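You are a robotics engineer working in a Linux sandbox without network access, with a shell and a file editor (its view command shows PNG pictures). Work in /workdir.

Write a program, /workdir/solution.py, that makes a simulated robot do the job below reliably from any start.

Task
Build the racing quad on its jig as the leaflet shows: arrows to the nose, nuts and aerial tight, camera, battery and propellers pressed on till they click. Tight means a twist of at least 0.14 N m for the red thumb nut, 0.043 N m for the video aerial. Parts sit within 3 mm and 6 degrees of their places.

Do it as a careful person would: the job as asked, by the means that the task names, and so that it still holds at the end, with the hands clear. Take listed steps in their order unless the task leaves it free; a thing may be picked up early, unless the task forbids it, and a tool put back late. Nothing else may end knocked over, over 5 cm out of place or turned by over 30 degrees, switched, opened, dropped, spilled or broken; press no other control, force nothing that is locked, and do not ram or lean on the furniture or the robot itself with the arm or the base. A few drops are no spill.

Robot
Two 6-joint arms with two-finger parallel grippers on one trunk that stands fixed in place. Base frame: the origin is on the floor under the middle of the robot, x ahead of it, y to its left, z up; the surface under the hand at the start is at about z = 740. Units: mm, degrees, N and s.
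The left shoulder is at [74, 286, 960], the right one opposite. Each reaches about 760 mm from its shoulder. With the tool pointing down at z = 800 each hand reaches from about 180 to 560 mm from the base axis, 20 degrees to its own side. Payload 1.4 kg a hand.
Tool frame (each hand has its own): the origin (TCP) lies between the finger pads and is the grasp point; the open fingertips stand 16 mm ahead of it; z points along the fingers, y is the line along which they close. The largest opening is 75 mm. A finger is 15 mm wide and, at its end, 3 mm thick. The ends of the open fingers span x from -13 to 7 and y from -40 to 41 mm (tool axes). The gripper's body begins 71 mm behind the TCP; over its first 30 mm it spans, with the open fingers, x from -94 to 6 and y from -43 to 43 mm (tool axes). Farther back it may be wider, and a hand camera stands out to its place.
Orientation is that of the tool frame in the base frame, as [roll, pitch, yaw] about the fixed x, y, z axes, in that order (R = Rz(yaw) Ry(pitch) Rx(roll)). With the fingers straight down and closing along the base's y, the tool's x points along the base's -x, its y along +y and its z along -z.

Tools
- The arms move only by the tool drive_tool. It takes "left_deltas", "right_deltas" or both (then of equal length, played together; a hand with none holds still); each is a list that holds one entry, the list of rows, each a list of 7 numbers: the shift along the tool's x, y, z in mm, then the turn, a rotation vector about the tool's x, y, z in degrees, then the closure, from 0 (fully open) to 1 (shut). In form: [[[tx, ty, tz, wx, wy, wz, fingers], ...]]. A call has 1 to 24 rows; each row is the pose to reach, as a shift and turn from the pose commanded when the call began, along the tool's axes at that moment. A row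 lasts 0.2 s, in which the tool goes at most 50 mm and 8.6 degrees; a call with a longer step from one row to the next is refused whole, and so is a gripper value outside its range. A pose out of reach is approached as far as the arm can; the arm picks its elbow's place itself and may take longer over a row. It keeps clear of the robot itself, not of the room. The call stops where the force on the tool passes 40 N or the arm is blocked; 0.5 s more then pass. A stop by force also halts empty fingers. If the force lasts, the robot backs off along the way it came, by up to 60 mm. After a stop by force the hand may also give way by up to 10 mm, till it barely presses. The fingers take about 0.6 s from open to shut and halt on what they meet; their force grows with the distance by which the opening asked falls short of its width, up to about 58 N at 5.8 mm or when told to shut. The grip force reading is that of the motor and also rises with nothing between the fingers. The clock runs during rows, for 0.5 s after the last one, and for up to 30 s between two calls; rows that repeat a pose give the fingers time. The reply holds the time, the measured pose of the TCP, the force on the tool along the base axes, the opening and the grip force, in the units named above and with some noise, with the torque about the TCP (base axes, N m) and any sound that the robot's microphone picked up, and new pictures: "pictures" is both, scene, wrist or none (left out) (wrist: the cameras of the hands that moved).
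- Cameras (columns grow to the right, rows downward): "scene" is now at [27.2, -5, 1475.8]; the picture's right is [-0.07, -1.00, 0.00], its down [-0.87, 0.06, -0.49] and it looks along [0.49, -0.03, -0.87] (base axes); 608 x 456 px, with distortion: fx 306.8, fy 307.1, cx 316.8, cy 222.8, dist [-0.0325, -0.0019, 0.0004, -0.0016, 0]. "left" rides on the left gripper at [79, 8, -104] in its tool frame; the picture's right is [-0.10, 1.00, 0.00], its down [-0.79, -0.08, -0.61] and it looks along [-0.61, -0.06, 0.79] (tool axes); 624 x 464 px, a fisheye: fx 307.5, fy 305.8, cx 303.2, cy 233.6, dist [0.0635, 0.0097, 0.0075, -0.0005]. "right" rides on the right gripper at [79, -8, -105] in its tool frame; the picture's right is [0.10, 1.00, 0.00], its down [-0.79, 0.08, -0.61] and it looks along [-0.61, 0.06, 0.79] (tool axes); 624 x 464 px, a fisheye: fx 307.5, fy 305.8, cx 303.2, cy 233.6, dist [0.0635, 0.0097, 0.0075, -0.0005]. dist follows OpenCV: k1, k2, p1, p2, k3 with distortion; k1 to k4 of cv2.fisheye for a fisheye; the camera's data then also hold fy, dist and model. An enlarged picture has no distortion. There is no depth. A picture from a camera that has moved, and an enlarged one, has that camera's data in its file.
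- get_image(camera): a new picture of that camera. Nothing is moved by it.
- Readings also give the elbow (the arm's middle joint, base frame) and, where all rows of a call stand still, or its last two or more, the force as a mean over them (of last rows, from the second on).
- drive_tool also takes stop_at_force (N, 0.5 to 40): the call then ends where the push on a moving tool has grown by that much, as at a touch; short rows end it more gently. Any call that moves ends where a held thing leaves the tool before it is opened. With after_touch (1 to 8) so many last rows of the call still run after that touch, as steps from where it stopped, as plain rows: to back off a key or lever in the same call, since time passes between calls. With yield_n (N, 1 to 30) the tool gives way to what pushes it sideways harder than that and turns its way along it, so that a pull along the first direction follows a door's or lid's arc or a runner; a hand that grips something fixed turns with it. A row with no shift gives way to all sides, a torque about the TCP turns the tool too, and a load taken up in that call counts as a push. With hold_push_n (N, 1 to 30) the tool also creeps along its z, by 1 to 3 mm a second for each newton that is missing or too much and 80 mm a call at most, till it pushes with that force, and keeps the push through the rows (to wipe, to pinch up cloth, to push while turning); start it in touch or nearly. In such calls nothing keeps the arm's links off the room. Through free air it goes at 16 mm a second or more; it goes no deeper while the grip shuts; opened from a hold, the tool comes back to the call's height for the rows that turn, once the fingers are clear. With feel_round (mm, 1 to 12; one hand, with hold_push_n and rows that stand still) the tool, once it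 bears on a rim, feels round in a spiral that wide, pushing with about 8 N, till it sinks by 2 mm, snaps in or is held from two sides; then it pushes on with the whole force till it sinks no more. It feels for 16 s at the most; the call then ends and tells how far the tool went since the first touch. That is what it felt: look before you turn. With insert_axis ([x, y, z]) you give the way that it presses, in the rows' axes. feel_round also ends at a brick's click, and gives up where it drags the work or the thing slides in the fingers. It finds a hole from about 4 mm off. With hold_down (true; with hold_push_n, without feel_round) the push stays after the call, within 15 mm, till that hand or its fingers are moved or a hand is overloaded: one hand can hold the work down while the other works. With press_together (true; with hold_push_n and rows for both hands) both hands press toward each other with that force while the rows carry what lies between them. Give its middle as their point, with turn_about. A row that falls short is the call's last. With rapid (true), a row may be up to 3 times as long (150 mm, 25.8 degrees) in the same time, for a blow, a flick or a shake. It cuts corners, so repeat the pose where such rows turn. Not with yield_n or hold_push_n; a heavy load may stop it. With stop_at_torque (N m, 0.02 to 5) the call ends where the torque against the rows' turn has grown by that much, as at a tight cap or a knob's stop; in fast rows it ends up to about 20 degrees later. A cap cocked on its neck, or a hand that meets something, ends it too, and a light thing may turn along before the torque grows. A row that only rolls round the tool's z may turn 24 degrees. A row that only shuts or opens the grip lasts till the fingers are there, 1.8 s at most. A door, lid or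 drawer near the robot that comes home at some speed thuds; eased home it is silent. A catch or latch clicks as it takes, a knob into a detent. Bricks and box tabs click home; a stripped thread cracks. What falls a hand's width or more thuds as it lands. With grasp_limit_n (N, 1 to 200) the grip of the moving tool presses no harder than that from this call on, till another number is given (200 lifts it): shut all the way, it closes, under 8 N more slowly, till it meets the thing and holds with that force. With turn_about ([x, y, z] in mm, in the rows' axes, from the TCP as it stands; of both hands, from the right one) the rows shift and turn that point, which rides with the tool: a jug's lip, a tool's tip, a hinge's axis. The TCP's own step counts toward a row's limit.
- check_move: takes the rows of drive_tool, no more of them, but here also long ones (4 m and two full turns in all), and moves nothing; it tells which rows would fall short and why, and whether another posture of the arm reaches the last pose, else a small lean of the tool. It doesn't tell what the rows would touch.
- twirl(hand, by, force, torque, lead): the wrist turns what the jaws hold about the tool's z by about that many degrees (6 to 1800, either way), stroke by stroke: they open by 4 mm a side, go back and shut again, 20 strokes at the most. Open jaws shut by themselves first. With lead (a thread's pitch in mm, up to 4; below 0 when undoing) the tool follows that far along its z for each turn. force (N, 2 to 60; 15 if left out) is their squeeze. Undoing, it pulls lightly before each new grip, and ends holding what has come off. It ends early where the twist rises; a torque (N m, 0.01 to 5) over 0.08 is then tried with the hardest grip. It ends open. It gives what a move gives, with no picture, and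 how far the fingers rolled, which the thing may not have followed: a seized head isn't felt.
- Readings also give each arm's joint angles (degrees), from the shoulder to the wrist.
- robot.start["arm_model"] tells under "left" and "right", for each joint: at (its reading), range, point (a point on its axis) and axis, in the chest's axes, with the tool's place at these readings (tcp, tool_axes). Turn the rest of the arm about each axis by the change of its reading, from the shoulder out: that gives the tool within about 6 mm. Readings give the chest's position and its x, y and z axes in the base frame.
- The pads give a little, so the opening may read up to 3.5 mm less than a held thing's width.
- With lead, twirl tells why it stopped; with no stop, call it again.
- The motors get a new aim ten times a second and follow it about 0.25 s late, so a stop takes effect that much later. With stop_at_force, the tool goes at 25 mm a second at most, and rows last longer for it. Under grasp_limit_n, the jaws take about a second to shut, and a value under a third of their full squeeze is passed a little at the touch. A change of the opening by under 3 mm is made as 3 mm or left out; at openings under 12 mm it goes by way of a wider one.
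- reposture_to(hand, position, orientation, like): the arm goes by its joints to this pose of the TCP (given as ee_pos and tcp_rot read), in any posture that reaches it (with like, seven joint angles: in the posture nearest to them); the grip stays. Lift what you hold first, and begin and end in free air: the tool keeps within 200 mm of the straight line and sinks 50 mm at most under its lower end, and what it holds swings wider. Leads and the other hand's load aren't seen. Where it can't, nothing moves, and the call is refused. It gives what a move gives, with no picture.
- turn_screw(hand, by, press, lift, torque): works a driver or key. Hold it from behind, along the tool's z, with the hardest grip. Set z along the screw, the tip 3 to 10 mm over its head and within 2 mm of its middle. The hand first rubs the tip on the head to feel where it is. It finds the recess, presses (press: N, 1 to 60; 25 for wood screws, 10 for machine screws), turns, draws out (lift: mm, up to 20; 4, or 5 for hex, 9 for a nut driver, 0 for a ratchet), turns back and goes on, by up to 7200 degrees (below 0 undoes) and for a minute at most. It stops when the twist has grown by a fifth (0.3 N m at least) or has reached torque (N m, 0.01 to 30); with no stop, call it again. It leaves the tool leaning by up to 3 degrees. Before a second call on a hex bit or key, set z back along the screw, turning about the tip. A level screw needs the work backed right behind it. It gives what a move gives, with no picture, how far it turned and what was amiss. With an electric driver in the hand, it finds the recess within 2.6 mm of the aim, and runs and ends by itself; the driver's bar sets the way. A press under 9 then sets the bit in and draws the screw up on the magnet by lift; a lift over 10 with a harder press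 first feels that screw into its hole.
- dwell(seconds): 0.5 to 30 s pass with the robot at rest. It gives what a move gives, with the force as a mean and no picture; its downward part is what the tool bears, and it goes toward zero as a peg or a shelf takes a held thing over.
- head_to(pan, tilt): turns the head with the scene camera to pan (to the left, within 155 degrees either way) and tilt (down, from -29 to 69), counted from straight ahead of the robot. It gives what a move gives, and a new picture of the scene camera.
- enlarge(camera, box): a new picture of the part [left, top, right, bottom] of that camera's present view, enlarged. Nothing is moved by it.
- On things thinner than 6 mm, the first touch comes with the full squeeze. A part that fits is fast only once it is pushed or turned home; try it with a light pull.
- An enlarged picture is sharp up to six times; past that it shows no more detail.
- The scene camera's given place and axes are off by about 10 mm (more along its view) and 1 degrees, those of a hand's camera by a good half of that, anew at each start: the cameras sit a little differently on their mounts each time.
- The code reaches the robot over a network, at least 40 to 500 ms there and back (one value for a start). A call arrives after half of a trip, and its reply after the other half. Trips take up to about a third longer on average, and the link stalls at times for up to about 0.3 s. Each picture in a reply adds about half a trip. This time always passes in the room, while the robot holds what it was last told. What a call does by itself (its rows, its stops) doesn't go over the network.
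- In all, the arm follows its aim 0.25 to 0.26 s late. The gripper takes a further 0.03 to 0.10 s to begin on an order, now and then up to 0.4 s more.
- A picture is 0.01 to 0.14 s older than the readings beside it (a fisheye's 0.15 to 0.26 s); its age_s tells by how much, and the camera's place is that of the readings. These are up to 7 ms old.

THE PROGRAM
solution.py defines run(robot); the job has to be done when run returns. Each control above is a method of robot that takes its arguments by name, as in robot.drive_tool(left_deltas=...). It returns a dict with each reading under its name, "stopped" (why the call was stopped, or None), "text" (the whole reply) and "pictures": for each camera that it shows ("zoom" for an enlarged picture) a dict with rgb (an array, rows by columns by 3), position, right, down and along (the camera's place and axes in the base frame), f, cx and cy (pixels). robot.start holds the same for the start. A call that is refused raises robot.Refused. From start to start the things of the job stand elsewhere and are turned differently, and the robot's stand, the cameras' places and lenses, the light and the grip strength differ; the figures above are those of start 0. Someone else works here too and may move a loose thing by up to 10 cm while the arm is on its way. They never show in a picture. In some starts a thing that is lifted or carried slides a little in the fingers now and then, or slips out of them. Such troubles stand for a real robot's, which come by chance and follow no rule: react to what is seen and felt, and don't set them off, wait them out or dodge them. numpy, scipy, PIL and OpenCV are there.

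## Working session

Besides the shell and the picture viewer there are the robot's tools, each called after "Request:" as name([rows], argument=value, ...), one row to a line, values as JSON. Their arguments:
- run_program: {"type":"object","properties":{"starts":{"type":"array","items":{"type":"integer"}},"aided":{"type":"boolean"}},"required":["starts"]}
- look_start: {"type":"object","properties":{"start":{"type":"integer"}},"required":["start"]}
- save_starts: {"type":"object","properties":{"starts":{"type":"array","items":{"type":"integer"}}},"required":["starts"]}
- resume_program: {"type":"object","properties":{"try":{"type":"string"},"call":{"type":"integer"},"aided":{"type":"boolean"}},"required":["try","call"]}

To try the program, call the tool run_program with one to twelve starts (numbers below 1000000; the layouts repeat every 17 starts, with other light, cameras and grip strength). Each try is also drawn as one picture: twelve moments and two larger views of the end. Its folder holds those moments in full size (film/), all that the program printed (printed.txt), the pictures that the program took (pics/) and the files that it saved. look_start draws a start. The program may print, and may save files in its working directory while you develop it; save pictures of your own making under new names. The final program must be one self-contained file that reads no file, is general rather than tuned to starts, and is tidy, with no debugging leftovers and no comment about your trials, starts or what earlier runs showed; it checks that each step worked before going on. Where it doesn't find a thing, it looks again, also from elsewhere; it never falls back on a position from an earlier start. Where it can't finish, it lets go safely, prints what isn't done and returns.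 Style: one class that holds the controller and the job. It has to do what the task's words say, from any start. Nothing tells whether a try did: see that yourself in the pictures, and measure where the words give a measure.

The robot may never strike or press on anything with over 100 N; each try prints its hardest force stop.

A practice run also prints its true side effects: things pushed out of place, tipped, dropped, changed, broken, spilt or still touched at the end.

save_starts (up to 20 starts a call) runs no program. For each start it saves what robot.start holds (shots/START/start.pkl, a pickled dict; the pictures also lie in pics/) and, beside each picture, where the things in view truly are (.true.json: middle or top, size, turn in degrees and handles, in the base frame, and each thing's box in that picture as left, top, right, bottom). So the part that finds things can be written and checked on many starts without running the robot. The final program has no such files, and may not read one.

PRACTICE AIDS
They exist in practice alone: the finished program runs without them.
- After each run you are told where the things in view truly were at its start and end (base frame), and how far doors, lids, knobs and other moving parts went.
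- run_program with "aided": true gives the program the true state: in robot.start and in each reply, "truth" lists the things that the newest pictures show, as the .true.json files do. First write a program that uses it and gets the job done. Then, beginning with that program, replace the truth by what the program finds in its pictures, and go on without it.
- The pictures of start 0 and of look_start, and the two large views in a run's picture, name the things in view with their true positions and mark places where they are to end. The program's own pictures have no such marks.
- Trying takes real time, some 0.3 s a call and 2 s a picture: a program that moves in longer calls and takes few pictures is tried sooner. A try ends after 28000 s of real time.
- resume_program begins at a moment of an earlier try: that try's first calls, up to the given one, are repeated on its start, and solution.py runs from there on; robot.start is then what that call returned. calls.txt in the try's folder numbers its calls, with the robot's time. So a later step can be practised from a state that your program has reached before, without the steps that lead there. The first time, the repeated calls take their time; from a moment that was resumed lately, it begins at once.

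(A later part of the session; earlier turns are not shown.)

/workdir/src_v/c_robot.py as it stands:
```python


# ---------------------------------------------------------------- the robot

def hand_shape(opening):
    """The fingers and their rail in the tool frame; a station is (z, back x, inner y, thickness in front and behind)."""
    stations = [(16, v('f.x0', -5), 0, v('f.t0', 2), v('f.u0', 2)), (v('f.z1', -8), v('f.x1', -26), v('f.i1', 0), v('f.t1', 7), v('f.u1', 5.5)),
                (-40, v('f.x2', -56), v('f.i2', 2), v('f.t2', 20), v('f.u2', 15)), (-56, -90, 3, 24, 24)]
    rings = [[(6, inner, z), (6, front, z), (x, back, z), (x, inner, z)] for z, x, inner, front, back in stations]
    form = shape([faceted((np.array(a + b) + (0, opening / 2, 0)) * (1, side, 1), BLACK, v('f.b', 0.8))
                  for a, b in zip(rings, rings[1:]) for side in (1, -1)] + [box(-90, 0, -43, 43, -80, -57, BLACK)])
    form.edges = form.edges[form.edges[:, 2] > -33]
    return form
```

```bash
cd /workdir; ls runs/035_start36 | head -50; ls runs/035_start36 | grep ov | sort -V | tr '\n' ' '; cat src/h_builder.py
```

```text
calls.txt
film
film.png
log.txt
look100.pkl
look1013.pkl
look1015.pkl
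look102.pkl
look1022.pkl
look1024.pkl
look104.pkl
look1046.pkl
look1048.pkl
look1050.pkl
look1052.pkl
look1059.pkl
look106.pkl
look1080.pkl
look1082.pkl
look109.pkl
look1090.pkl
look1111.pkl
look1113.pkl
look112.pkl
look1121.pkl
look1123.pkl
look1125.pkl
look1127.pkl
look114.pkl
look122.pkl
look124.pkl
look1248.pkl
look1251.pkl
look1253.pkl
look126.pkl
look1268.pkl
look1269.pkl
look1284.pkl
look1285.pkl
look129.pkl
look1300.pkl
look1301.pkl
look1316.pkl
look1317.pkl
look132.pkl
look1332.pkl
look1334.pkl
look134.pkl
look1341.pkl
look1348.pkl
ov15.jpg ov17.jpg ov21.jpg ov23.jpg ov27.jpg ov29.jpg ov31.jpg ov37.jpg ov39.jpg ov41.jpg ov43.jpg ov46.jpg ov50.jpg ov52.jpg ov61.jpg ov63.jpg ov65.jpg ov68.jpg ov71.jpg ov73.jpg ov79.jpg ov81.jpg ov83.jpg ov85.jpg ov88.jpg ov92.jpg ov94.jpg ov100.jpg ov102.jpg ov104.jpg ov106.jpg ov109.jpg ov112.jpg ov114.jpg ov122.jpg ov124.jpg ov126.jpg ov129.jpg ov132.jpg ov134.jpg ov141.jpg ov143.jpg ov145.jpg ov148.jpg ov152.jpg ov154.jpg ov156.jpg ov164.jpg ov166.jpg ov168.jpg ov171.jpg ov175.jpg ov177.jpg ov184.jpg ov186.jpg ov188.jpg ov191.jpg ov194.jpg ov211.jpg ov213.jpg ov219.jpg ov225.jpg ov227.jpg ov229.jpg ov234.jpg ov241.jpg ov243.jpg ov250.jpg ov252.jpg ov254.jpg ov256.jpg ov258.jpg ov262.jpg ov265.jpg ov267.jpg ov269.jpg ov271.jpg ov277.jpg ov279.jpg ov281.jpg ov284.jpg ov288.jpg ov290.jpg ov292.jpg ov294.jpg ov301.jpg ov303.jpg ov305.jpg ov308.jpg ov312.jpg ov314.jpg ov320.jpg ov322.jpg ov324.jpg ov327.jpg ov330.jpg ov332.jpg ov334.jpg ov340.jpg ov342.jpg ov344.jpg ov475.jpg ov479.jpg ov481.jpg ov489.jpg ov491.jpg ov493.jpg ov495.jpg ov655.jpg ov658.jpg ov660.jpg ov667.jpg ov669.jpg ov671.jpg ov673.jpg ov692.jpg ov694.jpg ov696.jpg ov702.jpg ov704.jpg ov706.jpg ov728.jpg ov730.jpg ov732.jpg ov738.jpg ov740.jpg ov742.jpg ov764.jpg ov766.jpg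 ov773.jpg ov775.jpg ov777.jpg ov798.jpg ov800.jpg ov802.jpg ov804.jpg ov811.jpg ov813.jpg ov835.jpg ov837.jpg ov846.jpg ov848.jpg ov870.jpg ov872.jpg ov874.jpg ov880.jpg ov882.jpg ov903.jpg ov905.jpg ov913.jpg ov915.jpg ov917.jpg ov939.jpg ov941.jpg ov949.jpg ov951.jpg ov953.jpg ov955.jpg ov977.jpg ov979.jpg ov981.jpg ov987.jpg ov989.jpg ov991.jpg ov1013.jpg ov1015.jpg ov1022.jpg ov1024.jpg ov1046.jpg ov1048.jpg ov1050.jpg ov1052.jpg ov1059.jpg ov1080.jpg ov1082.jpg ov1090.jpg ov1111.jpg ov1113.jpg ov1121.jpg ov1123.jpg ov1125.jpg ov1127.jpg ov1248.jpg ov1251.jpg ov1253.jpg ov1268.jpg ov1269.jpg ov1284.jpg ov1285.jpg ov1300.jpg ov1301.jpg ov1316.jpg ov1317.jpg ov1332.jpg ov1334.jpg ov1341.jpg ov1348.jpg ov1350.jpg ov1352.jpg ov1354.jpg ov1361.jpg ov1369.jpg ov1371.jpg ov1379.jpg ov1401.jpg ov1403.jpg ov1411.jpg ov1413.jpg ov1415.jpg ov1417.jpg ov1538.jpg ov1541.jpg ov1543.jpg 

# ---------------------------------------------------------------- the controller and the job

OPEN, HOVER = 75.0, 40.0
SQUEEZE, FULL_SQUEEZE = 45.0, 200.0
BEARING = 10.0  # how far the command lies under what the fingertips bear on
PITCH, TWISTS = 0.75, {"nut": 0.2, "aerial": 0.12}
RESTS = {None: 0.0, "click": 2.0, "thread": 4.5}  # how high over its seat a part rests before it is made fast
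CLICK_FORCES = (22, 30, 37)
HARDSHIP, PATIENCE = 12.0, 20
TRAILING = np.array([0.8, 2.0, 3.8])  # how far the hand stays behind in a descent: outward, sideways and up


class Trouble(Exception):
    """A step didn't work; it can be tried anew."""


class QuadBuilder:
    def __init__(self, robot):
        self.robot = robot
        self.forms, self.grasps, self.steps = make_forms(), make_grasps(), make_steps()
        self.scene, self.walls, self.table, self.jig, self.leaflet = [], [], None, None, None
        self.upset, self.sounds, self.last_seen, self.leads, self.moves, self.surveys = False, "", None, [], 0, 0
        self.arms = [self.make_arm(side, robot.start) for side in SIDES]

    @staticmethod
    def make_arm(side, start):
        """An arm's state; its aim is the reading at which it should come to rest under the present command."""
        read = pose(start[side + "_ee_pos"], turn("xyz", start[side + "_tcp_rot"]))
        lens = {key: value for key, value in start["pictures"][side].items() if key != "rgb"}
        mount = inverse(read) @ camera_pose(lens)
        return Record(side=side, read=read, aim=read, lens=lens, given_mount=mount, mount=mount, opening=OPEN, gap=OPEN,
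                      errors=0 * ERROR_SIZES, doubt=np.diag(ERROR_SIZES ** 2), last_look=posture_of(side, read),
                      held=None, grip=None, first_grip=None, width=0.0, parked=False, calibrated=False)

    # ------------------------------------------------------------ moving

    def note(self, reply):
        for arm in self.arms:
            arm.read = pose(reply[arm.side + "_ee_pos"], turn("xyz", reply[arm.side + "_tcp_rot"]))
            arm.gap = reply[arm.side + "_opening"]
        self.sounds += "".join(line for line in reply["text"].splitlines() if line.startswith("heard"))
        return reply

    def drive(self, arm, poses, opening=None, **options):
        """Commands the poses one after the other, a row each if that is allowed; gives the last reply."""
        poses = [T for a, b in zip([arm.aim, *poses], poses) for T in line(a, b, 140 if "rapid" in options else 47)]
        arm.opening, arm.parked = arm.opening if opening is None else opening, False
        for k in range(0, len(poses), 24):
            rows = [[*step_of(inverse(arm.aim) @ T).tolist(), float(np.clip(1 - arm.opening / OPEN, 0, 1))] for T in poses[k:k + 24]]
            reply = self.note(self.robot.drive_tool(**{arm.side + "_deltas": [rows]}, **options))
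            arm.aim = arm.read if reply["stopped"] else poses[k + len(rows) - 1]
            if arm.held and arm.gap < max(arm.width - 6, 1.5):
                self.report_slip(arm)
            if reply["stopped"]:
                break
        return reply

    def report_slip(self, arm):
        """The fingers have closed further: the part has turned in them, or is gone."""
        self.note(self.robot.dwell(seconds=1))
        part, arm.width = arm.held, arm.gap
        if arm.gap < 1.5:
            part.T, arm.held = self.held_pose(arm), None
            self.forget(part)
        raise Trouble(f"the {part.name} slipped in the fingers")

    def drive_freely(self, arm, poses, opening=None):
        stopped = self.drive(arm, poses, opening)["stopped"]
        if stopped:
            raise Trouble(f"the {arm.side} arm was stopped: {stopped}")

    def follow(self, arm, poses, opening=None, stride=40.0):
        """Goes through the poses in free air."""
        rows = [arm.aim]
        for before, T in zip([arm.aim, *poses], poses):
            if len(line(rows[-1], T, stride)) > 1 and before is not rows[-1]:
                rows += line(rows[-1], before, stride)
                rows[-1] = before
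        rows += line(rows[-1], poses[-1], stride)
        self.drive_freely(arm, rows[1:], opening)

    def hand_pose(self, arm):
        return true_tool(arm, arm.read, arm.errors)

    def set_opening(self, arm, opening, **options):
        """Moves the fingers, with the hand at ease where it is."""
        return self.drive(arm, [pose(arm.read[:3, 3], arm.aim[:3, :3])], opening, **options)

    def rise(self, arm, height):
        start = pose(self.hand_pose(arm)[:3, 3], true_tool(arm, arm.aim, arm.errors)[:3, :3])
        way = [within_reach(arm, T) if k > 0 else T for k, T in enumerate(line(start, raised(start, height + TRAILING[2]), 10))]
        self.follow(arm, list(command_for(arm, np.array(way))), stride=11)

    @staticmethod
    def around(arm, T, offsets):
        """The commands for T with these offsets: outward from the shoulder, towards the other arm and up."""
        out = unit((T[:3, 3] - shoulder_of(arm.side)) * (1, 1, 0))
        axes = np.array([out, SIDES[arm.side] * np.cross(out, UP), UP])
        return list(command_for(arm, np.array([shifted(T, offset @ axes) for offset in np.array(offsets)])))

    def descend(self, arm, T, height, beyond=0.0):
        """Brings the hand down to T, or beyond it, at a steady pace and after a small swing.
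        In this way the joints' friction and play always act alike, and the path can be repeated."""
        heights = np.r_[np.linspace(height, 0, int(height / 3.2) + 1), -np.linspace(0, beyond, int(beyond / 2.5) + 1)[1:]]
        sides = np.interp(heights, [0, height - 12, height], [0, 1, 7])
        path = [(6, 8, height + 3), (-4, 8, height + 6), *np.c_[0 * sides, sides, heights]]
        rows = self.around(arm, T, path - TRAILING)
        lead = line(arm.aim, raised(arm.aim, max(0, rows[0][2, 3] - arm.aim[2, 3])), 16)
        self.drive_freely(arm, lead[:-1] + line(lead[-1], rows[0], 25) + rows[1:])
        return arm.read[:3, 3] - command_for(arm, T)[:3, 3]

    def hover(self, arm, T, height=24):
        """Descends to T in free air, and takes up by how much the hand misses it."""
        miss = self.descend(arm, T, height)
        arm.aim = shifted(arm.aim, miss)

    def travel(self, arm, T, opening=None):
        """Takes the hand, with what it holds, through the air to T."""
        load = carry(arm.grip, arm.held.form.edges[::5, :3]) if arm.held else []
        space = map_space([thing for thing in self.scene if thing is not arm.held], self.walls)
        way = way_between(space, arm, true_tool(arm, arm.aim, arm.errors), T, opening or arm.gap, load)
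        if way is None:
            raise Trouble("no free way was found")
        self.follow(arm, list(links_of(arm.side, way)[0]), opening, 25 if arm.held else 40)

    def park(self, arm):
        if arm.parked:
            return
        goal = park_posture(arm.side)
        if self.scene:
            self.travel(arm, true_tool(arm, links_of(arm.side, goal)[0], arm.errors))
        else:
            self.follow(arm, list(links_of(arm.side, np.linspace(posture_of(arm.side, arm.aim), goal, 40))[0]))
        arm.parked = True

    def take_turn(self, arm):
        """Clears the bench for this arm."""
        for other in self.arms:
            if other is not arm:
                self.park(other)

    # ------------------------------------------------------------ looking with the head

    def enlarged(self, camera, low, high):
        return self.robot.enlarge(camera=camera, box=[int(v) for v in (*low, *high)])["pictures"]["zoom"]

    def view_table(self, pan, tilt):
        """A sharp view of the whole table from the head, with the table's tone and outline in it."""
        for arm in self.arms:
            self.park(arm)
        lens = self.robot.head_to(pan=pan, tilt=tilt)["pictures"]["scene"]
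        size = np.array(lens["rgb"].shape[1::-1])
        wide = make_view(self.enlarged("scene", (0, 0), size))
        table = table_tone(wide)
        outline = outline_of(table_patch(wide, table))
        uv = (outline - wide.centre) / wide.f * lens["f"] + (lens["cx"], lens["cy"])
        low, high, tile = np.maximum(uv.min(0) - 4, 0), np.minimum(uv.max(0) + 4, size), lens["f"] * np.array([0.495, 0.371])
        columns, rows = [np.linspace(a, b - t, int((b - a) / (t - 3)) + 1) for a, b, t in zip(low, high, tile)]
        view = make_view(stitch([self.enlarged("scene", (x, y), (x, y) + tile) for y in rows for x in columns]))
        view.table, view.outline = table, pixels(view, on_plane(wide, outline, TABLE_Z))
        label_colours(view, table, on_plane(view, view.outline, TABLE_Z))
        return view

    def find_fixtures(self, view):
        """Finds the jig, the stands and the walls; from then on, all places count from the jig."""
        scene = []
        for name in WOODEN:
            take_stock(view, self.forms, scene, [name], [])
            if not scene or scene[-1].name != name:
                raise Trouble(f"the {name} was not found")
            view.spread = spread_of(7, 12, 1, 1)
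            fit([view], scene, scene, 8)
            view.spread = None
        best_twin(view, scene[0], scene)
        for thing in scene:
            settle(thing, thing.T, level_spread(thing.T, 2.5, 0.15, 0.15, 2.5))
        self.scene, self.jig, self.table = scene, scene[0], on_plane(view, view.outline, TABLE_Z)
        self.last_seen = self.jig.T[:3, 3]
        settle(self.jig, flat(*self.jig.T[:2, 3], TABLE_Z, yaw_of(self.jig.T)), None)
        self.leaflet = find_leaflet(view, table_patch(view, view.table), self.forms["leaflet"])
        self.walls = [(middle, normal, np.inf) for middle, normal in long_edges(self.table) if 0.3 < normal[0] < 0.9]
        self.walls.append((self.leaflet.T[:3, 3], self.leaflet.T[:3, :3] @ turn("y", LEAFLET_LEAN)[:, 0], 210))

    def recognise(self, view):
        """Lays the view on what is known, and forgets the loose parts that are no longer where they were."""
        view.spread = spread_of(7, 12, 1, 1)
        if not find_bearings(view, self.scene, 60):
            raise Trouble("the head's camera did not find its bearings")
        view.spread = None
        self.scene = [thing for thing in self.scene
                      if not thing.loose or thing.sought < 15 or thing.score > 0.5 or (thing.score > SEEN and rate(view, thing) > 0.8)]
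        for thing in self.scene:
            take_pixels(view, thing)
            thing.T = thing.prior

    def survey(self, seats):
        """Looks the table over with the head's camera, each time a little differently, and finds the loose parts.
        Once the work has begun, a part for these seats that isn't plain to see is left to the hands' cameras."""
        view = self.view_table(4 * np.sin(2 * self.surveys), 58)
        labels, self.leads = view.labels.copy(), []
        self.surveys += 1
        if self.jig:
            self.recognise(view)
        else:
            self.find_fixtures(view)
        wanted = self.lacking(seats) if self.moves else []
        for part in self.find_parts(view, KINDS, False):
            if part.name in wanted and (part.merit < 1.5 or self.over_jig(part.T[:3, 3])):
                self.forget(part)
        view.labels = labels
        for name in self.lacking(seats):
            take_explained(view, self.scene)
            self.mask_leaflet(view)
            for low, high, _ in blobs(view, KINDS[name].colour, self.forms[name])[:3]:
                ray = sight_lines(view, [(low + high) / 2])
                self.leads.append(view.T[:3, 3] + ray[0] * (trace(self.scene, view.T[:3, 3], ray)[0] - 10))

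    def mask_leaflet(self, view):
        view.labels[cv2.dilate(inside(view, carry(self.leaflet.T, self.leaflet.form.edges[:, :3] * (1, 1.06, 1))), np.ones((3, 3))) > 0] = TAKEN

    def find_parts(self, view, names, fallen, hints=()):
        """Adds the parts of these kinds that the view shows and the scene lacks, and gives them.
        They may stand in the rack or on a free seat."""
        self.mask_leaflet(view)
        step = next(step for step in self.steps if any(seat.part is None for seat in step))
        hints = [*hints] + [("sleeve", rack.T @ pose((x, 0, 6))) for rack in self.scene if rack.name == "rack" for x in (-55, 0, 55)]
< truncated lines 279-559 >
...t gives."""
        posture = posture_of(arm.side, pose(arm.read[:3, 3], arm.aim[:3, :3]))
        forces = np.r_[np.arange(3, force, 3), force, force, np.arange(force - 5, 0, -5), 0]
        self.drive(arm, list(links_of(arm.side, posture + np.outer(forces, give_of(arm.side, posture, arm.grip[:3, 3])))[0]))

    def clicked(self):
        return "snap" in self.sounds

    def click(self, arm, height):
        """Presses ever harder till the part clicks, but only once if it seems to rest on a ledge; tells if that is all that can be done."""
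        for force in CLICK_FORCES:
            if self.clicked():
                break
            if force > CLICK_FORCES[0] and height > RESTS["click"] + 2:
                return False
            self.press(arm, force)
        return True

    def find_motor(self, seat):
        """Looks how the motor arm under a seat has swung on its pins; gives that change of its pose."""
        base = self.base_of(seat)
        before = base.T
        for roll in (0, 60, -60):
            arm, tool = vantage(map_space(self.scene, self.walls), self.arms, self.place_of(seat)[:3, 3], roll)
            if arm:
                self.take_turn(arm)
                self.travel(arm, tool, OPEN)
                view = self.look(arm, self.surroundings(base.T, base.form, 40))
                found = seek(view, base, self.scene, spread_of(0.3, 0.3, 0.3, 3), 10)
                if view.placed and found.score > 0.5 and found.seen > 2 * FEW:
                    settle(base, found.T, base.spread)
                    break
        return base.T @ inverse(before)

    def straighten(self, arm, seat):
        """Swings a motor arm, by the propeller on it, to the middle of its play.  A dying sway overcomes the joints' friction."""
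        across = self.place_of(seat.base)[:3, 1]
        for _ in range(3):
            miss = self.miss_of(arm, lambda: self.place_of(seat.base) @ seat.T) @ across
            if abs(miss) < 1:
                break
            rest = pose(arm.read[:3, 3] - miss * across - UP / 2, arm.aim[:3, :3])
            self.drive_freely(arm, [shifted(rest, sway * across) for sway in np.linspace(6, 0, 13) * (-1) ** np.arange(13)])

    def put(self, move):
        """Puts the held part on its seat and makes it fast."""
        arm, part, seat = move.arm, move.part, move.seat
        base = self.base_of(seat)
        relative = inverse(base.T) @ move.goal

        def goal():
            return base.T @ relative

        self.sounds, height = "", self.height_on(seat, part)
        try:
            for height in self.landings(arm, goal, seat, height):
                if seat.swings:
                    settle(base, self.place_of(seat.base), base.spread)
                height = self.push_home(arm, goal, seat, height)
                if seat.fastening != "click" or self.click(arm, height):
                    break
            if seat.swings and self.clicked():
                self.straighten(arm, seat)
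        except Trouble:
            if not (self.clicked() and arm.held):
                raise
            height = 0.0
        settle(part, raised(goal(), height), spread_of(0.3, 1, 0.3, 1))
        try:
            if seat.fastening == "thread":
                self.screw(move, goal(), height)
            elif seat.fastening and not self.clicked():
                raise Trouble(f"the {part.name} did not click")
        finally:
            self.let_go(arm, move.release)
        if seat.fastening:
            self.fill(seat, part, goal())
        self.rise(arm, 35)
        self.check_seated(arm, part, goal, seat)

    def check_seated(self, arm, part, goal, seat):
        """Looks where the part has come to lie; one that isn't made fast has to be seen home."""
        view = self.look(arm, self.surroundings(goal(), part.form, 25))
        found = seek(view, body(part.name, part.form, goal()), [thing for thing in self.scene if thing is not part], spread_of(0.3, 2.5, 1.5, 1), 4)
        miss = step_of(inverse(goal()) @ found.T)
        if not seat.fastening and (found.score < SEEN or miss[2] > 2.5 or norm(miss[3:]) > 4):
            settle(part, found.T, found.spread)
            raise Trouble(f"the {part.name} is not home")
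        self.fill(seat, part, found.T if found.score > 0.45 else goal())

    @staticmethod
    def fill(seat, part, T):
        settle(part, T, spread_of(0.3, 0.3, 0.3, 1))
        part.loose, seat.part = False, part

    def swing(self, arm, goal, hold, start, end, stride):
        """The commands that turn the hand's hold on a part about the goal's axis, from one angle to another."""
        angles = np.linspace(start, end, int(abs(end - start) / stride) + 2)
        return list(command_for(arm, np.array([goal @ flat(0, 0, 0, angle) @ hold for angle in angles])))

    def stroke(self, arm, goal, hold, start, end, **options):
        """Turns the part clockwise; tells if that was stopped, and the twist that is read at the end."""
        rows = self.swing(arm, raised(goal, -2), hold, start, end, 8.1)
        reply = self.drive(arm, rows + rows[-1:], **options)
        return reply["stopped"], reply[arm.side + "_ft_torque"][2]

    def grip_anew(self, arm, goal, grasp, angle):
        """Lets go of a part on its thread, turns back above it and takes it again."""
        self.set_opening(arm, grasp.width + 10)
        rows = self.swing(arm, raised(goal, 26), grasp.T, angle, 0, 17)
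        self.drive(arm, [raised(arm.aim, 14), rows[0], *rows], rapid=True)
        for _ in range(4):
            trailed = self.descend(arm, goal @ grasp.T, 24)
            arm.aim = shifted(arm.aim, np.clip(trailed, -2.5, 2.5))
            if norm(trailed) < 2.5:
                break
        self.set_opening(arm, 0, grasp_limit_n=FULL_SQUEEZE)

    def screw(self, move, goal, height):
        """Turns the part down its thread, stroke by stroke, and in small steps once it bites, till two readings show it tight."""
        arm, part, grasp, wanted = move.arm, move.part, move.grasp, TWISTS[move.part.name]
        hold, angle, turned, careful, idle, twists = inverse(arm.grip), 0.0, 0.0, False, [], [0.0]
        arm.held, move.seat.begun = None, True
        while turned < 9 * 360:
            place = raised(goal, max(0.0, height - PITCH * turned / 360))
            settle(part, place, part.spread)
            if angle < 6 - move.stroke or arm.gap < grasp.width - 5:
                self.grip_anew(arm, place, grasp, angle)
                hold, angle = grasp.T, 0.0
            end = max(angle - 8 if careful else -180, -move.stroke)
            stopped, twist = self.stroke(arm, place, hold, angle, end, **({} if careful else {"stop_at_torque": 0.5 * wanted}))
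            if stopped:
                end = yaw_of(inverse(goal) @ self.hand_pose(arm) @ inverse(hold))
            elif angle - end > 30:
                idle.append(twist)
            twists.append(0.0 if stopped else twist - np.median(idle or 0.02))
            if np.mean(sorted(twists[-12:])[-2:]) > wanted:
                return
            angle, turned, careful = end, turned + angle - end, stopped or twists[-1] > 0.35 * wanted
        raise Trouble(f"the {part.name} did not get tight")

    # ------------------------------------------------------------ planning

    def base_of(self, seat):
        return seat.base.part if seat.base else self.jig

    def place_of(self, seat):
        return self.base_of(seat).T @ seat.T

    def height_on(self, seat, part):
        """How high the part sits on the seat's guides; infinite if it isn't on them.  A begun thread holds it there."""
        misses = [step_of(inverse(self.place_of(seat)) @ T) for T in alike_poses(part.name, part.T) if part.name == seat.name]
        if seat.begun and misses and norm(carry(part.T, part.form.middle) - carry(self.place_of(seat), part.form.middle)) < 15:
            return np.clip(misses[0][2], 0, RESTS["thread"])
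        return min([miss[2] for miss in misses if norm(miss[:2]) < 3 and miss[2] < seat.entry - 2 and norm(miss[3:]) < 15], default=np.inf)

    def lacking(self, seats):
        """The kinds of which fewer parts are known than these seats need."""
        names = [seat.name for seat in seats]
        return [name for name in dict.fromkeys(names) if sum(part.loose and part.name == name for part in self.scene) < names.count(name)]

    def plan(self, seats):
        """The next move towards filling one of the seats.  Parts that lie on the jig come first."""
        places = [self.place_of(seat) for seat in seats]
        space = map_space(self.scene + [body(s.name, self.forms[s.name], T) for s, T in zip(seats, places)], self.walls)
        goals = [rate_site(space, self.arms, self.grasps[s.name], alike_poses(s.name, T), s.entry + 38, s.fastening == "thread")
                 for s, T in zip(seats, places)]
        parts = [part for part in self.scene if part.loose and part.name in [seat.name for seat in seats]]
        parts = [part for part in parts if self.over_jig(part.T[:3, 3])] or parts
        for part, (seat, goal) in product(parts, zip(seats, goals)):
            move = first_move(self.arms, self.grasps[seat.name], goal, goal)
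            if np.isfinite(move.cost + self.height_on(seat, part)):
                move.part, move.seat, move.start = part, seat, raised(move.goal, self.height_on(seat, part))
                return move
        space = map_space(self.scene, self.walls)
        starts = [rate_site(space, self.arms, self.grasps[part.name], alike_poses(part.name, part.T)) for part in parts]
        best = Record(cost=np.inf, hardship=np.inf)
        for by_stops in (False, True):
            for part, start in zip(parts, starts):
                if by_stops and (best.cost < REGRASP_COST + 6 or not np.isfinite(start.costs).any()):
                    continue
                stops = self.stops_for(part) if by_stops else ()
                for seat, goal, place in zip(seats, goals, places):
                    if seat.name == part.name:
                        move = first_move(self.arms, self.grasps[part.name], start, goal, stops)
                        move.part, move.seat = part, seat
                        move.cost += (max(T[0, 3] for T in places) - place[0, 3]) / 25
                        best = min(best, move, key=lambda m: m.cost)
        if best.hardship > HARDSHIP:
            best = min([best] + [self.plan_rough(space, part) for part in parts], key=lambda m: m.hardship)
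        if not np.isfinite(best.cost):
            raise Trouble(f"no way was found to move the {parts[0].name}")
        return best

    def plan_rough(self, space, part):
        """A way to get the part out of an awkward place."""
        others = map_space([thing for thing in self.scene if thing is not part], self.walls)
        move = best_drag(space, others, self.table, self.arms, self.grasps[part.name], part)
        if move.hardship > 2 * HARDSHIP:
            move = min(move, best_pinch(space, others, self.table, self.arms, part), key=lambda m: m.hardship)
        return move

    def stops_for(self, part):
        """Rated places on the table where the part can be laid down and grasped anew."""
        space = map_space([thing for thing in self.scene if thing is not part], self.walls)
        attitudes = [(0, 0)] + (STOPOVERS.get(part.name, []) if tilt_of(part.T) > 40 else [])
        return [rate_site(space, self.arms, self.grasps[part.name], alike_poses(part.name, T))
                for T in free_places(space, self.table, part.name, part.form, attitudes)]

    # ------------------------------------------------------------ the job

    def do_move(self, seats):
        move = self.plan(seats)
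        if move.grasp is None:
            return self.drag(move)
        if move.final and move.seat.swings:
            move.goal = self.find_motor(move.seat) @ move.goal
        try:
            self.take(move)
            if move.final:
                self.put(move)
            else:
                self.lift(move.arm)
                self.lay_down(move)
        except Trouble:
            move.grasp.cost += 2
            raise

    def set_aside(self, arm):
        """Lays whatever the hand holds on a free spot of the table."""
        space = map_space([thing for thing in self.scene if thing is not arm.held], self.walls)
        grasp = Record(T=inverse(arm.grip), width=arm.gap + 1, rough=True)
        move = best_release(space, self.table, arm, arm.held, self.held_pose(arm), grasp)
        if not np.isfinite(move.cost):
            raise Trouble(f"no place was found to lay the {arm.held.name} down")
        self.lay_down(move)

    def clear_hands(self):
        for arm in self.arms:
            if not arm.parked and arm.read[2, 3] < TABLE_Z + 150:
                self.lift(arm)
            if arm.held:
                self.set_aside(arm)

    def prepare(self, seats):
        """Gets the hands empty and the parts for these seats found."""
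        if self.upset:
            self.clear_hands()
        if self.upset or self.lacking(seats):
            self.survey(seats)
        for arm in self.arms:
            if not arm.calibrated:
                self.calibrate(arm)
        if self.lacking(seats):
            self.search(seats)
        self.upset = False

    def do_step(self, step):
        """Fills the step's seats, and tries anew after a trouble while the patience lasts."""
        trouble = Trouble("it took too many moves")
        for _ in range(PATIENCE + 4 * len(step)):
            seats = [seat for seat in step if seat.part is None]
            if not seats:
                return
            try:
                self.prepare(seats)
                self.moves += 1
                self.do_move(seats)
            except (Trouble, self.robot.Refused) as error:
                trouble, self.upset = error, True
                print(f"Looking again: {error}.")
        if any(seat.part is None for seat in step):
            raise Trouble(trouble)

    def withdraw(self):
        """Empties the hands and takes them out of the way."""
        for _ in range(3):
            try:
                self.clear_hands()
                for arm in self.arms:
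                    self.park(arm)
                return
            except (Trouble, self.robot.Refused):
                continue
        for arm in self.arms:
            if arm.held:
                self.drive(arm, [raised(arm.aim, -10 * k) for k in range(1, 25)], stop_at_force=8)
                self.let_go(arm, OPEN)
                self.lift(arm)

    def run(self):
        try:
            for step in self.steps:
                self.do_step(step)
            print("The quad is built.")
        except Trouble as trouble:
            print(f"Stopped: {trouble}. Not done:", ", ".join(seat.name for step in self.steps for seat in step if seat.part is None))
        self.withdraw()


def run(robot):
    QuadBuilder(robot).run()
```

```bash
cd /workdir; cat src/c_parts.py src/g_steps.py src/c_robot.py
```

```text
# ---------------------------------------------------------------- the kit
# Each part's frame has its origin on its underside, z up, and x towards the nose (an arm's: towards its motor).

TABLE_BLUE, WOOD, GREY, BLACK = (130, 168, 198), (182, 170, 136), (104, 111, 123), (28, 30, 33)
ORANGE, RED, BLUE, YELLOW = (190, 96, 40), (150, 30, 30), (30, 72, 155), (170, 138, 30)
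GREEN, PURPLE, TEAL, BRASS = (48, 127, 58), (86, 45, 148), (26, 125, 132), (180, 128, 30)
WHITE, SILVER, STEEL, DARK_STEEL = (195, 202, 207), (225, 228, 235), (172, 180, 192), (75, 80, 88)
SLATE, PIN = (88, 112, 142), (48, 51, 56)
CORNERS = ((1, 1), (-1, 1), (-1, -1), (1, -1))
STACK, STUD, SOCKET, MOTOR = 15.25, 52.0, -78.0, 83.1
LEAFLET_LEAN = 20


def jig_shape():
    return shape([
        box(-95, 95, -95, 95, 0, 6, WOOD, 0.5),
        box(-86, 86, -14, 14, 6, 22, GREY, 0.5),
        *[disc(74 * i, 74 * j, 11, 6, 24.5, GREY, 0.3) for i, j in CORNERS],
        *[lathed(38 * i, 8, [(2, 22), (2, 25.9), (0.9, 30.4)], GREY) for i in (-1, 1)],
        *arrow(8, 25, 42, -70, 4.4, 12.3, 6, ORANGE)])


def bottom_plate_shape():
    wing = [(34, 18), (31.8, 27.8), (30.2, 30.4), (27.5, 31)]
    wing += [(-x, y) for x, y in wing[::-1]]
    c0, c1, cw, ch, wall = 64.6, 89.6, 12.8, 16.2, 2.9
    x0, x1, x2, x3, e0, e1 = -88, -70, 75, 91, 12, 14
    return shape([
        slab([(x0, -e0), (x1, -19), (x2, -19), (x3, -e1), (x3, e1), (x2, 19), (x1, 19), (x0, e0)], 0, 2.5, BLACK),
        slab(wing + [(-x, -y) for x, y in wing], 0, 2.5, BLACK),
        *[lathed(STACK * i, STACK * j, [(1.5, 2.5), (1.5, 38.5), (0.65, 43.1)], PIN) for i, j in CORNERS],
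        *[lathed(25.5 * i, 25.5 * j, [(2, 2.5), (2, 7.9), (0.8, 11.6)], PIN) for i, j in CORNERS],
        *[disc(STUD * i, 0, 2.5, 2.5, 44.5, PIN) for i in (-1, 1)],
        *[lathed(STUD * i, 0, [(2.5, 44.5), (2.5, 55.3), (1.5, 56.8)], STEEL) for i in (-1, 1)],
        box(SOCKET - 8, SOCKET + 8, -9, 9, 2.5, 14.5, (135, 137, 138), 1.2),
        lathed(SOCKET, 0, [(3, 14.5), (3, 22.1), (2, 23.6)], BRASS),
        box(c0, c1, cw - wall, cw, 2.5, ch, ORANGE, 0.3), box(c0, c1, -cw, wall - cw, 2.5, ch, ORANGE, 0.3),
        box(c0, c0 + wall, wall - cw, cw - wall, 2.5, ch, ORANGE, 0.3),
        box(c1 - wall, c1, wall - cw, cw - wall, 2.5, 8.3, ORANGE, 0.3)],
        [(38 * i, 8, 2.4, 0, 2.5) for i in (-1, 1)])


def arm_shape(colour):
    return shape([
        box(-7, MOTOR - 10, -7, 7, 0, 5, colour, 0.3),
        disc(MOTOR, 0, 13.7, 0, 5, colour, 0.3),
        disc(MOTOR, 0, 11, 5, 8.5, DARK_STEEL),
        disc(MOTOR, 0, 12.5, 8.5, 10.6, STEEL), disc(MOTOR, 0, 12.5, 10.6, 16, colour),
        lathed(MOTOR, 0, [(12.5, 16), (12.5, 19.1), (11.9, 20)], STEEL),
        lathed(MOTOR, 0, [(2.4, 20), (2.4, 27.4), (1, 30)], (140, 144, 150)),
        box(19, 26, -4, 4, 5, 6.4, BLACK, 0.3),
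        box(26, MOTOR - 10, -2.3, 2.3, 5, 6.8, BLACK, 0.6)],
        [(0, 0, 1.7, 0, 5), (14.45, 0, 2.2, 0, 5)])


def board_shape(colour, ink):
    h, z0, z1, top = 18.2, 2.5, 4.1, 11.5
    return shape([
        slab(rounded(h, h, 3), z0, z1, colour),
        box(-10.6, 10.6, -10.2, 10.2, z1, top, colour, 0.5),
        *[disc(STACK * i, STACK * j, 3.55, 0, 12, BLACK, 0.3) for i, j in CORNERS],
        box(-17.2, -12.3, -6, 6, z1, 6.8, WHITE, 0.3), box(12.3, 17.2, -6, 6, z1, 6.8, BLACK, 0.3),
        *arrow(-8.6, 0, 8.7, 0, 2.3, 6.3, top, ink)],
        [(STACK * i, STACK * j, 1.9, 0, 12) for i, j in CORNERS])


def top_plate_shape():
    return shape([
        slab(rounded(63, 19, 8), 0, 2, BLACK),
        *[box(-22, 22, *sorted((16 * i, 19 * i)), 2, 11, ORANGE, 0.5) for i in (-1, 1)],
        *[box(*sorted((30.5 * i, 33.5 * i)), -9, 9, 2, 7, ORANGE, 0.5) for i in (-1, 1)]],
        [(STUD * i, 0, 3, 0, 2) for i in (-1, 1)])


def sleeve_shape():
    return shape([disc(0, 0, 6, 0, 42, SILVER, 0.5)], [(0, 0, 2.7, 0, 42)])


def nut_shape():
    return shape([disc(0, 0, 6, 0, 3.9, RED), disc(0, 0, 9.85, 3.9, 14, RED, 0.1)], [(0, 0, 2.8, 0, 14)])


def aerial_shape():
    z0, z1 = 11.5, 50.7
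    return shape([disc(0, 0, 6, 0, z0, BRASS, 0.5), disc(0, 0, 2.7, z0, z1, BLACK),
                  lathed(0, 0, [(8.9, z1), (8.9, 66.6), (7.1, 68.6)], TEAL)])


def camera_shape():
    lens = moved(disc(0, 0, 5.9, 9.6, 18.2, BLACK, 0.5), pose((0, 0, 18.1), turn("y", 90)))
    return shape([box(-9.6, 9.6, -9.6, 9.6, 0, 26.3, WHITE, 1.2), lens])


def battery_shape():
    l, w, z = 29.9, 15.5, 26
    return shape([box(-l, l, -w, w, 0, z, SLATE, 1.8), box(1.5 - l, l - 1.5, -10.9, -6.4, z - 0.3, z + 0.05, WHITE)])


def propeller_shape(colour, twist):
    stations = [(6, 3.2, 2.6), (14.9, 5.9, 2.9), (25.5, 6.9, 2.6),
                (39.4, 5.6, 1.6), (51.1, 1.3, 0.3)]
    blade = faceted([(x, w * i, 4.7 + h * i * twist + k) for x, w, h in stations for i in (-1, 1) for k in (-0.2, 0.2)], colour)
    return shape([disc(0, 0, 7, 0, 10, colour, 0.4), blade, moved(blade, flat(0, 0, 0, 180))], [(0, 0, 2.5, 0, 10)])


def tray_shape():
    return shape([box(-70, 70, -75, 75, 0, 4, WOOD, 0.5), *[box(x - 3.4, x + 3.4, -70, 70, 4, 14, WOOD, 0.5) for x in (-46.6, 46.6)]])


def rack_shape():
    return shape([box(-75, 75, -16, 16, 0, 6, WOOD, 0.5)])


def leaflet_shape():
    return shape([moved(box(0, 3, -205, 205, 0, 285, WHITE), pose(rotation=turn("y", LEAFLET_LEAN)))])


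def make_forms():
    return {"jig": jig_shape(), "bottom plate": bottom_plate_shape(), "top plate": top_plate_shape(),
            "green arm": arm_shape(GREEN), "purple arm": arm_shape(PURPLE),
            "red board": board_shape(RED, WHITE), "blue board": board_shape(BLUE, WHITE),
            "yellow board": board_shape(YELLOW, BLACK), "sleeve": sleeve_shape(), "nut": nut_shape(),
            "aerial": aerial_shape(), "camera": camera_shape(), "battery": battery_shape(),
            "green propeller": propeller_shape(GREEN, 1), "purple propeller": propeller_shape(PURPLE, -1),
            "tray": tray_shape(), "rack": rack_shape(), "leaflet": leaflet_shape()}


# ---------------------------------------------------------------- the leaflet's steps
# A seat names a part, the seat whose part carries it (none for the jig), its pose on that part, how far
# above that pose it meets its guides, how it is made fast, and how far along x the hand
# leans to slide it down a wall.  The seats of a step are filled in any order.

def seat_for(name, base, x, y, z, yaw, guide_top, fastening=None, lean=0.0):
    return Record(name=name, base=base, T=flat(x, y, z, yaw), entry=guide_top - z, fastening=fastening, lean=lean,
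                  swings=base is not None and base.name.endswith("arm"), part=None, begun=False)


def make_steps():
    plate = seat_for("bottom plate", None, 0, 0, 22, 0, 30.4)
    arms = [seat_for("green arm" if i == j else "purple arm", plate, STACK * i, STACK * j, 2.5, np.degrees(np.arctan2(j, i)), 43.1)
            for i, j in CORNERS]
    top = seat_for("top plate", plate, 0, 0, 44.5, 0, 56.8)
    return [[plate], arms,
            *[[seat_for(f"{colour} board", plate, 0, 0, 7.5 + 12 * k, 0, 43.1)] for k, colour in enumerate(("red", "blue", "yellow"))],
            [seat_for("camera", plate, 77.1, 0, 2.5, 0, 16.2, "click", -5.0)],
            [seat_for("sleeve", plate, STUD * i, 0, 2.5, 0, 56.8) for i in (-1, 1)], [top],
            [seat_for("nut", plate, STUD * i, 0, 46.5, 0, 56.8, "thread") for i in (-1, 1)],
            [seat_for("aerial", plate, SOCKET, 0, 14.5, 0, 23.6, "thread")],
            [seat_for(arm.name.replace("arm", "propeller"), arm, MOTOR, 0, 20, 0, 30, "click") for arm in arms],
            [seat_for("battery", top, 0, 0, 2, 0, 11, "click")]]


# ---------------------------------------------------------------- the robot's hand

# A finger's sections in the tool frame: z, back x, inner y, and the thickness in front and behind.
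FINGER = np.array([(16, -6.2, 0, 2.7, 2.2), (-9.3, -27.1, 0.2, 7.1, 7.1), (-40, -56, 2.5, 19.4, 17.7), (-56, -90, 3, 24, 24)])


def hand_shape(opening):
    """The fingers and their rail."""
    rings = [[(6, inner, z), (6, front, z), (x, back, z), (x, inner, z)] for z, x, inner, front, back in FINGER]
    form = shape([faceted((np.array(a + b) + (0, opening / 2, 0)) * (1, side, 1), BLACK, 0.8)
                  for a, b in zip(rings, rings[1:]) for side in (1, -1)] + [box(-90, 0, -43, 43, -80, -57, BLACK)])
    form.edges = form.edges[form.edges[:, 2] > -33]
    return form
```

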